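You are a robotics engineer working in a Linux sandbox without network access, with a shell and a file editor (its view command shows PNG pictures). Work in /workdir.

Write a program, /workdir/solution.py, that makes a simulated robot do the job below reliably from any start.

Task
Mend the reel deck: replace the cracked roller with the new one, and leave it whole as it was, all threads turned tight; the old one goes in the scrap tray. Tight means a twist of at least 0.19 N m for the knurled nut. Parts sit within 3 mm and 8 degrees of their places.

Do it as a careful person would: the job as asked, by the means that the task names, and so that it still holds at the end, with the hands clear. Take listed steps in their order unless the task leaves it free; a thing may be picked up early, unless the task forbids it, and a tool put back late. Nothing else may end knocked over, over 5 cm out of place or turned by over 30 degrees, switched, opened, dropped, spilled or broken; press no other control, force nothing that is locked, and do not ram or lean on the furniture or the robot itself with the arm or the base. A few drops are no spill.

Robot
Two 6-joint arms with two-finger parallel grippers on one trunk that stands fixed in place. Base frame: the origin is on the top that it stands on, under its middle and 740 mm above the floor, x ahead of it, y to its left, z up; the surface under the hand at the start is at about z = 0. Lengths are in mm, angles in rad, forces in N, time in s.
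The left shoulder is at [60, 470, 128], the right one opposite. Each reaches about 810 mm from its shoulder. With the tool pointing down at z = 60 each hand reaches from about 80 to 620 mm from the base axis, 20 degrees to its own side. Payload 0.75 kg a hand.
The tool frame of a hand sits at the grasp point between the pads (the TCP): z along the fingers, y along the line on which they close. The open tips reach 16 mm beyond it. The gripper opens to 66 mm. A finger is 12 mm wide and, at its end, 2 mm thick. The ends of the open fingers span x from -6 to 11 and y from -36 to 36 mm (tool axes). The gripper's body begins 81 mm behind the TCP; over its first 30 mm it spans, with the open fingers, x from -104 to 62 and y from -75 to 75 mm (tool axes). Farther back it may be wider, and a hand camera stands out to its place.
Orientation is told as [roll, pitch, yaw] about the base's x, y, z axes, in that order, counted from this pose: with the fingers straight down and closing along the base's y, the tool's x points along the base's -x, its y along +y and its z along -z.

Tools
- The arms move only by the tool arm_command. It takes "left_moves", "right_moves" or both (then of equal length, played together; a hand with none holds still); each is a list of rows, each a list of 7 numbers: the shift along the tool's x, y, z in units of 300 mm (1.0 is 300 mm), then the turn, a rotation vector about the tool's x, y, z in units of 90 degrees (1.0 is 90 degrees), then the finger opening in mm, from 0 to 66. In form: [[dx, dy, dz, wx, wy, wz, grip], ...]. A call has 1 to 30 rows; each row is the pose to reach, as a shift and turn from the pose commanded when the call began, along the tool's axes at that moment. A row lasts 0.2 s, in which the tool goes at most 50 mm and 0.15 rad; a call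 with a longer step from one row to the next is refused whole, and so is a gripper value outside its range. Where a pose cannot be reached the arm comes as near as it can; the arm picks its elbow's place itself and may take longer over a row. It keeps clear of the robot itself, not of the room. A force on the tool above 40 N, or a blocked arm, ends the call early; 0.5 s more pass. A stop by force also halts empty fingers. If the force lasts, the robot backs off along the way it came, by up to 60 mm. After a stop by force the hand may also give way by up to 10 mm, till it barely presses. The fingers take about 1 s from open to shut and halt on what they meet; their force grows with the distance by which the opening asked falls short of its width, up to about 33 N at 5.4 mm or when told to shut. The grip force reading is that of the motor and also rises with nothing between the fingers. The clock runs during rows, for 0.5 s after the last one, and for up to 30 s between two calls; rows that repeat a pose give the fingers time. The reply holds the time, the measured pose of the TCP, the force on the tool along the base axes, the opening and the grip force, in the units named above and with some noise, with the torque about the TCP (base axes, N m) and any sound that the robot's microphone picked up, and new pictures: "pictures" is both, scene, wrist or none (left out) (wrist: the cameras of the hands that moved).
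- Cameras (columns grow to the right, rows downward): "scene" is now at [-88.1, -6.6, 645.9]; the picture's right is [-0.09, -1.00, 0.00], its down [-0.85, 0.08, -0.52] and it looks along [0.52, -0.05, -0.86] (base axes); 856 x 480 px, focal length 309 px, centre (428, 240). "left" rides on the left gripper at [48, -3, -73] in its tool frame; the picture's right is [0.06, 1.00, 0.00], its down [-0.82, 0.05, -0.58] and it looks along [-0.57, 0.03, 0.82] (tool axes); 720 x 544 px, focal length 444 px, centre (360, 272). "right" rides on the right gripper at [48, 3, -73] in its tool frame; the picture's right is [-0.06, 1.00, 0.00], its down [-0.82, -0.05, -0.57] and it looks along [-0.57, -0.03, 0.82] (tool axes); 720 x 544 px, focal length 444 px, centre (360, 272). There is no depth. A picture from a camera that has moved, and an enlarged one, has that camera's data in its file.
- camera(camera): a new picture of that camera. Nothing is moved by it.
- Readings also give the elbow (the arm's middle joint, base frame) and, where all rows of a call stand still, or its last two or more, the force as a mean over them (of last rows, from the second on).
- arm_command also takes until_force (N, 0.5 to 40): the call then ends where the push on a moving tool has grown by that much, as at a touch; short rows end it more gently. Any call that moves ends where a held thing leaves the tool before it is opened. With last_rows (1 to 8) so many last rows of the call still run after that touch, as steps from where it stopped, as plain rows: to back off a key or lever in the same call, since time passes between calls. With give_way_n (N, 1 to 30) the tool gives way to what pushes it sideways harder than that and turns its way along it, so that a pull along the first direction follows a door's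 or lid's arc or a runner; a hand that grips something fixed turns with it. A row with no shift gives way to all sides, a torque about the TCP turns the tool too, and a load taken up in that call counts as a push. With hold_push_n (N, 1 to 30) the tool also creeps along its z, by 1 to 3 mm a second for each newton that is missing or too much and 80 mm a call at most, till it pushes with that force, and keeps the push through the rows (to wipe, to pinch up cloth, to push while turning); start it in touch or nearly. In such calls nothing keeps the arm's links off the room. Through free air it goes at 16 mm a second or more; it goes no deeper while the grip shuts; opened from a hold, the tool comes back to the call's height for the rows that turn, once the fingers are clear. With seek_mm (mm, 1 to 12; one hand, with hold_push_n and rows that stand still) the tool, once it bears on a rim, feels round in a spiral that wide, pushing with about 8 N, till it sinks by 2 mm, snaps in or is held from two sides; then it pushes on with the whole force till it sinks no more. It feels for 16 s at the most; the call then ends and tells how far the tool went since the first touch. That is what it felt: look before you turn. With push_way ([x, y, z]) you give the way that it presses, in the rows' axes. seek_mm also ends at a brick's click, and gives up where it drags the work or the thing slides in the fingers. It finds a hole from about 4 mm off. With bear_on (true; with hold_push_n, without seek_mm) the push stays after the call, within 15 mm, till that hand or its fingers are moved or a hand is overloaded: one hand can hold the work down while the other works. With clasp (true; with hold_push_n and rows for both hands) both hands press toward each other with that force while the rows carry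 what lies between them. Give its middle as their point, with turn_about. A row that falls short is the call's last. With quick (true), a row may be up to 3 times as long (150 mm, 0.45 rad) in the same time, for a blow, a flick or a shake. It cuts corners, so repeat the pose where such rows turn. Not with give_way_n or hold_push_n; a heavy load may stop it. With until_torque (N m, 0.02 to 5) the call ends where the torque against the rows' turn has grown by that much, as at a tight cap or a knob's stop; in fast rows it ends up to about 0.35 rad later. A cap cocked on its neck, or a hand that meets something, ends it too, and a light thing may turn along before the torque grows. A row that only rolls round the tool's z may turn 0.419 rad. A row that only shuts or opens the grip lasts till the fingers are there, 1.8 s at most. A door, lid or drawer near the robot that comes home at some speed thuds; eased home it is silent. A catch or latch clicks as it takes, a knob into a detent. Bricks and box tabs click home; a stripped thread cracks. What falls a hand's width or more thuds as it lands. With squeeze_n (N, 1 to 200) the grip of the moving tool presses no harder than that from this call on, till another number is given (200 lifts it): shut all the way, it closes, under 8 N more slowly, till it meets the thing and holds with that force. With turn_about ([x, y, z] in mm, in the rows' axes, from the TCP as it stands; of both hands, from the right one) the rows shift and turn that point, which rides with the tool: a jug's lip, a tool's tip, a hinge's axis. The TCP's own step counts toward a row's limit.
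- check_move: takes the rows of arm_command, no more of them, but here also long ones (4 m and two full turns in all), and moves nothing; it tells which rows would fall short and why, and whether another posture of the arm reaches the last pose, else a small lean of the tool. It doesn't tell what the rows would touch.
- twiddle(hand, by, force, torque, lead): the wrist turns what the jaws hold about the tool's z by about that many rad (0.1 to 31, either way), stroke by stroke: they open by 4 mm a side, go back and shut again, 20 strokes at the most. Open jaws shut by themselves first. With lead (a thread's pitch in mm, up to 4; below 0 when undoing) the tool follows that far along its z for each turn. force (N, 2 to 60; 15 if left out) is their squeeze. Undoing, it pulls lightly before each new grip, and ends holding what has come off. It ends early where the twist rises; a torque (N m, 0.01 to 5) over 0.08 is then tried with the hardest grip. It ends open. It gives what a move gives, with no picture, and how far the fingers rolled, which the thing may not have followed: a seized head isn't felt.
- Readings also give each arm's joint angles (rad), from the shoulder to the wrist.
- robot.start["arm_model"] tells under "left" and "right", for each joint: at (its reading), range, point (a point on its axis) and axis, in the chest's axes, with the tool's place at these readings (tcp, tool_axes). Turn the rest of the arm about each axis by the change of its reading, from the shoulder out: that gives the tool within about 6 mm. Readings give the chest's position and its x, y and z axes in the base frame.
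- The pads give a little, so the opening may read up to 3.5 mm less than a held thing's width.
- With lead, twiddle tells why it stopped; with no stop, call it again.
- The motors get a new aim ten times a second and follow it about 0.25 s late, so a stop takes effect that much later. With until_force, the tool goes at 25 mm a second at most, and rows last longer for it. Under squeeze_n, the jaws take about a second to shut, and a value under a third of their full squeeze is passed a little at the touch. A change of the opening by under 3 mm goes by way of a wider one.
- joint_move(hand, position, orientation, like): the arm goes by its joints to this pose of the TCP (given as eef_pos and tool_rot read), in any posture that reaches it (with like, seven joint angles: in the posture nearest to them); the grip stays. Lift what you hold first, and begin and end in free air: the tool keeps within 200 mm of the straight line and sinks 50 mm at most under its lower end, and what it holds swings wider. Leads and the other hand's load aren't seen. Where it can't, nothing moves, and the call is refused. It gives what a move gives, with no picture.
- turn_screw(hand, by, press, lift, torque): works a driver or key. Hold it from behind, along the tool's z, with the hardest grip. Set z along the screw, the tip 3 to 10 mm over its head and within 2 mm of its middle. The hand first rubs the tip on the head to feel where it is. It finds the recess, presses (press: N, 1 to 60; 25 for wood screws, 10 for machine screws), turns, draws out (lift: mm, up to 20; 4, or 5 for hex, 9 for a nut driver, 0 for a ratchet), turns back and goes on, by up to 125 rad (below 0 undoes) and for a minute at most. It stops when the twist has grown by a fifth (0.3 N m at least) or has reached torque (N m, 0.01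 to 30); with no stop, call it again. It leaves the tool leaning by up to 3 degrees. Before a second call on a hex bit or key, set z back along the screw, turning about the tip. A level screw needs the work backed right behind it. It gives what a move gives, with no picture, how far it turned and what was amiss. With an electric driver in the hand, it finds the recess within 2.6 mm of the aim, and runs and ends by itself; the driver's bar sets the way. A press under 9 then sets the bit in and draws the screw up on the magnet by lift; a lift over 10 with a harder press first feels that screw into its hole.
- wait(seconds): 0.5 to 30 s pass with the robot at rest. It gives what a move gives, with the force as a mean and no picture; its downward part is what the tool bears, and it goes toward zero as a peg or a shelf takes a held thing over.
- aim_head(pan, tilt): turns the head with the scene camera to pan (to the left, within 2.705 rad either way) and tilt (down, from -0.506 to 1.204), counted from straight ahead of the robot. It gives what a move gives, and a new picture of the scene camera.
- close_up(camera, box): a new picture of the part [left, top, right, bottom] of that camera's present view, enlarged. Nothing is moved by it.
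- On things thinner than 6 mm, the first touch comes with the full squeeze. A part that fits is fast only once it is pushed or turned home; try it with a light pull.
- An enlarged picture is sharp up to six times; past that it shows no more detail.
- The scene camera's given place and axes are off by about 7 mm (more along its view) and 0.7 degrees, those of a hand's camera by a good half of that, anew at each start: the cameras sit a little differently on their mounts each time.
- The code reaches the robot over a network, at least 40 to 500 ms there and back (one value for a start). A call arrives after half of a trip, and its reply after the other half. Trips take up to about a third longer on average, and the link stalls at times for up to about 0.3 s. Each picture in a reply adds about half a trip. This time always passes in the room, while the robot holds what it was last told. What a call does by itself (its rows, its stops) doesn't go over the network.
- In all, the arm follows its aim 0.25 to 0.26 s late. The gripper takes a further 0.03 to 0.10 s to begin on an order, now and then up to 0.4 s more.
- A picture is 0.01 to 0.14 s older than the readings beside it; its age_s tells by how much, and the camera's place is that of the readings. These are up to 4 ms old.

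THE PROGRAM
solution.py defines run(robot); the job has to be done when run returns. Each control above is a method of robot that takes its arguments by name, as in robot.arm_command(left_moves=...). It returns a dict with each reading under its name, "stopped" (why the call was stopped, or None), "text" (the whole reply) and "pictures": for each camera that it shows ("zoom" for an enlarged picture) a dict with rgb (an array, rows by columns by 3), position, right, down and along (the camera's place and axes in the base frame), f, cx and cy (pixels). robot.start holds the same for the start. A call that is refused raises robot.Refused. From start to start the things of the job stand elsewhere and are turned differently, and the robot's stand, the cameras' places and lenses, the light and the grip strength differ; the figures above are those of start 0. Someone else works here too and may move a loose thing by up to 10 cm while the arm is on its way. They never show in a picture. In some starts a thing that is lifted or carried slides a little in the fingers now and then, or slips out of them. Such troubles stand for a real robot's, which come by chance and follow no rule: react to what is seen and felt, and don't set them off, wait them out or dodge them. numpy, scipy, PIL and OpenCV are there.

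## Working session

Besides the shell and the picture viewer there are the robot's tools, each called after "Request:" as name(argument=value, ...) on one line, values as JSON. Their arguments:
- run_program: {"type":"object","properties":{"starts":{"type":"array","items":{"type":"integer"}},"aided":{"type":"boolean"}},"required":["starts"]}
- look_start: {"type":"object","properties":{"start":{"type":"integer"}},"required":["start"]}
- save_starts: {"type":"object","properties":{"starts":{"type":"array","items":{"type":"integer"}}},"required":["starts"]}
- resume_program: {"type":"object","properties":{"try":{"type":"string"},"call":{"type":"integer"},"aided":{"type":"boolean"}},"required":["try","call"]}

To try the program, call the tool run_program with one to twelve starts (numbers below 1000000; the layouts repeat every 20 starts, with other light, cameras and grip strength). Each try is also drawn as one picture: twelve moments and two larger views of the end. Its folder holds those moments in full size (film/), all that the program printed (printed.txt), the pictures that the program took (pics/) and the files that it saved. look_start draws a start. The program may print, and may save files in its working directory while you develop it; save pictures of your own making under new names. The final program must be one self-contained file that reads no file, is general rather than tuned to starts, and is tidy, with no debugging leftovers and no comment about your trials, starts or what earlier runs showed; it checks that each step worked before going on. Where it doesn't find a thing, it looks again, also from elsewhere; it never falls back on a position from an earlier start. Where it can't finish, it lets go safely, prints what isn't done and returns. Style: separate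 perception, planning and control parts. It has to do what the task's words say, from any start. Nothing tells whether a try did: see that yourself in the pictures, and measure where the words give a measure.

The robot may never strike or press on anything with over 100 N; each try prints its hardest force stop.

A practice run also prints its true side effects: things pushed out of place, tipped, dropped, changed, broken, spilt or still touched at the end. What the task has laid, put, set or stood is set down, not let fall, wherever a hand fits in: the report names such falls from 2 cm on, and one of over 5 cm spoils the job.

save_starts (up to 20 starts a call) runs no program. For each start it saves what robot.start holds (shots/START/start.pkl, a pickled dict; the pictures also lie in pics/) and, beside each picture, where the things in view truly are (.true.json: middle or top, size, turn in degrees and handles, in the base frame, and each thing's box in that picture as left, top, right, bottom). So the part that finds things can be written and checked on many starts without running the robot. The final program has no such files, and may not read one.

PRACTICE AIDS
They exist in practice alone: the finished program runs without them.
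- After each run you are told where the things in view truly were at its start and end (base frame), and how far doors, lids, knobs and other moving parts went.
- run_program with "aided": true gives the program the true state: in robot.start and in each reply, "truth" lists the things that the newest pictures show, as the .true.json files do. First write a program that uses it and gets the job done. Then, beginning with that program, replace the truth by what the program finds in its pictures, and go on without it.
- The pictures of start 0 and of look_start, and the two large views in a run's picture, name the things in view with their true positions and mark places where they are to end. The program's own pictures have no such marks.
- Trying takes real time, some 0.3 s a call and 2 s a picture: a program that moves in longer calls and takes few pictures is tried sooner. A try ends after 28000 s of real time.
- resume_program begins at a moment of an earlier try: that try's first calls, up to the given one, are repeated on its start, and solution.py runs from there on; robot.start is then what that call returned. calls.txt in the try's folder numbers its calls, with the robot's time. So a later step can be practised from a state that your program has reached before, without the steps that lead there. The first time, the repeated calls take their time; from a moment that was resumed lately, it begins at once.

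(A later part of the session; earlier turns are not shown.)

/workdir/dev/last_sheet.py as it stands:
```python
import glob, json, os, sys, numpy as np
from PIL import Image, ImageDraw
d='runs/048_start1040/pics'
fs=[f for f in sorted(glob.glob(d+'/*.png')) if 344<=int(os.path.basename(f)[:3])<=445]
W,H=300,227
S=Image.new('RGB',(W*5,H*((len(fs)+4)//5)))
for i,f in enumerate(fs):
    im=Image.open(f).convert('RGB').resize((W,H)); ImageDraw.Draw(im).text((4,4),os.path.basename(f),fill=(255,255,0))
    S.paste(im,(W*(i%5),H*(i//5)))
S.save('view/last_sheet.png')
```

View /workdir/view/last_sheet2.png

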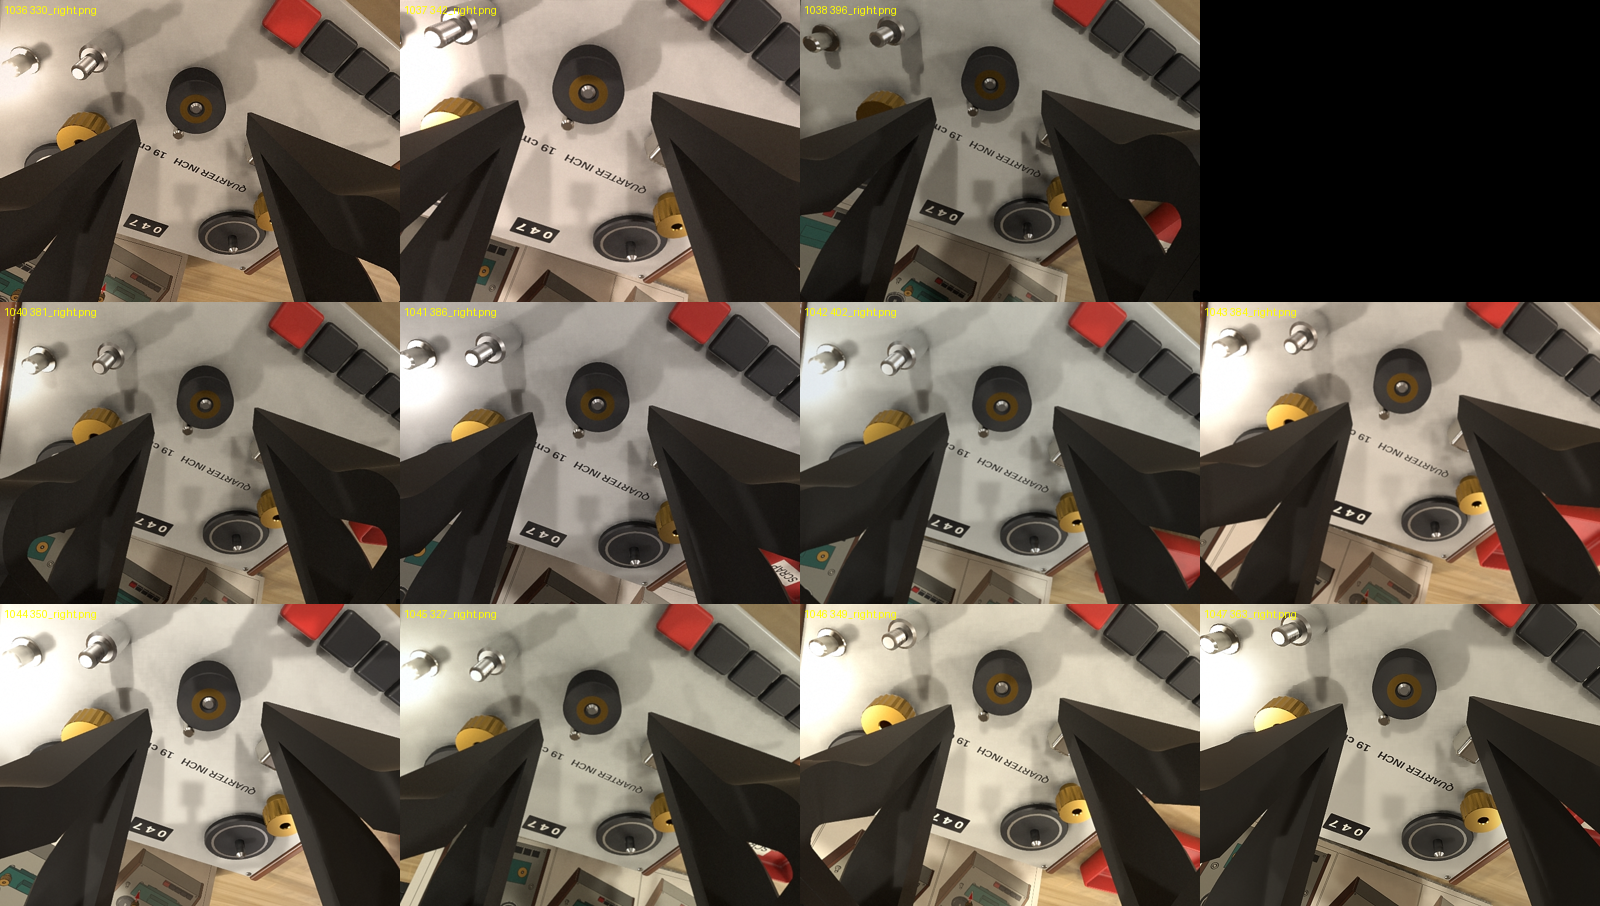

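```bash
cd /workdir && cat runs/048_start1039/printed.txt; sed -e 's/048_start1040/048_start1039/; s/344<=/300<=/; s/<=445/<=430/; s/last_sheet.png/last_sheet3.png/' dev/last_sheet.py > dev/last_sheet3.py && python3 dev/last_sheet3.py
```

```text
Done: find the things.
Done: take off the left nut.
Done: take off the right nut.
Done: take off the cover.
Done: stand the nuts up.
Done: put the cracked roller in the scrap tray.
the new roller is not where it was seen; trying again
Done: fit the new roller.
Done: fit the cover.
Done: fit and tighten the right nut.
Done: fit and tighten the left nut.
Done: bring the hands clear.
```

View /workdir/view/last_sheet3.png

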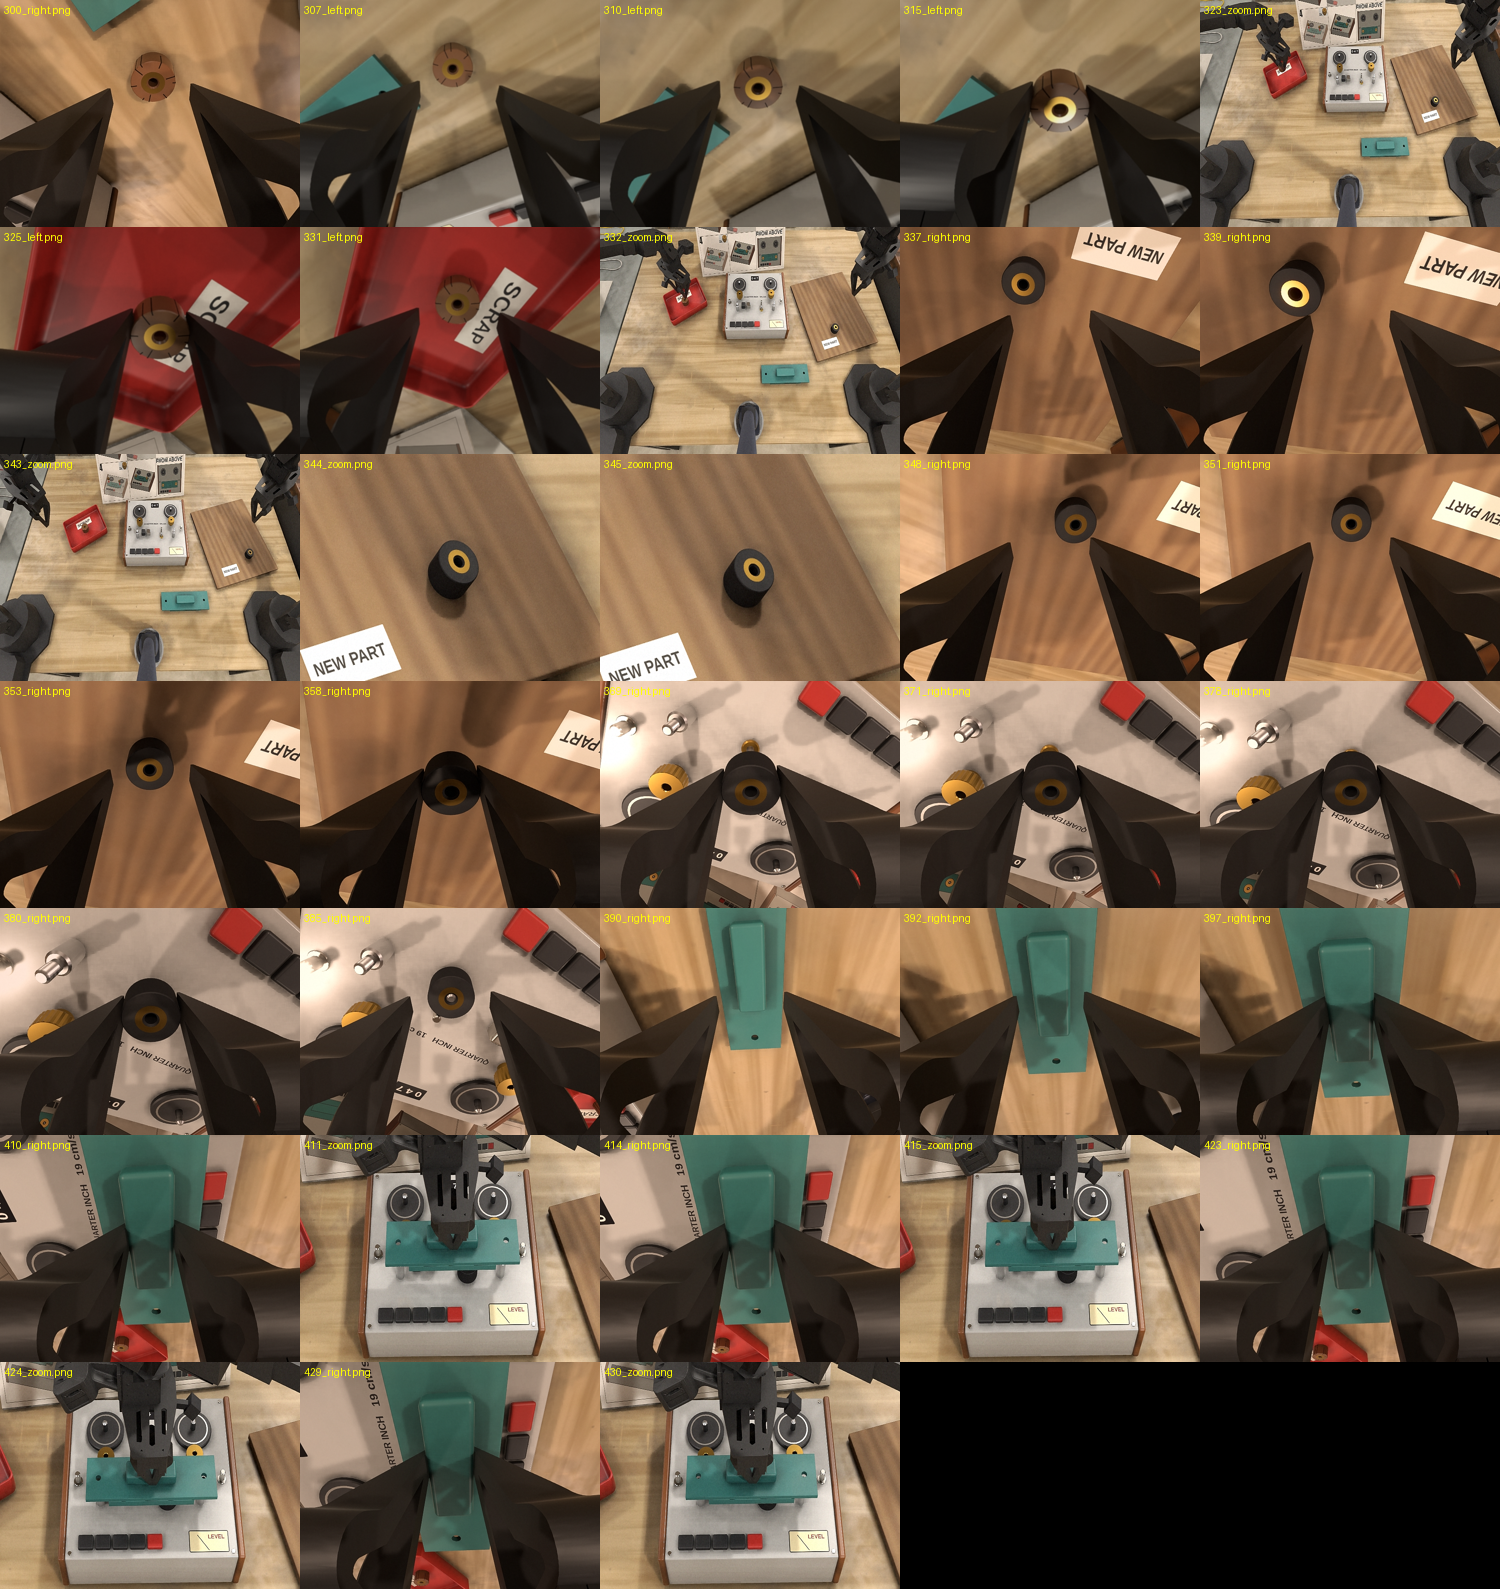

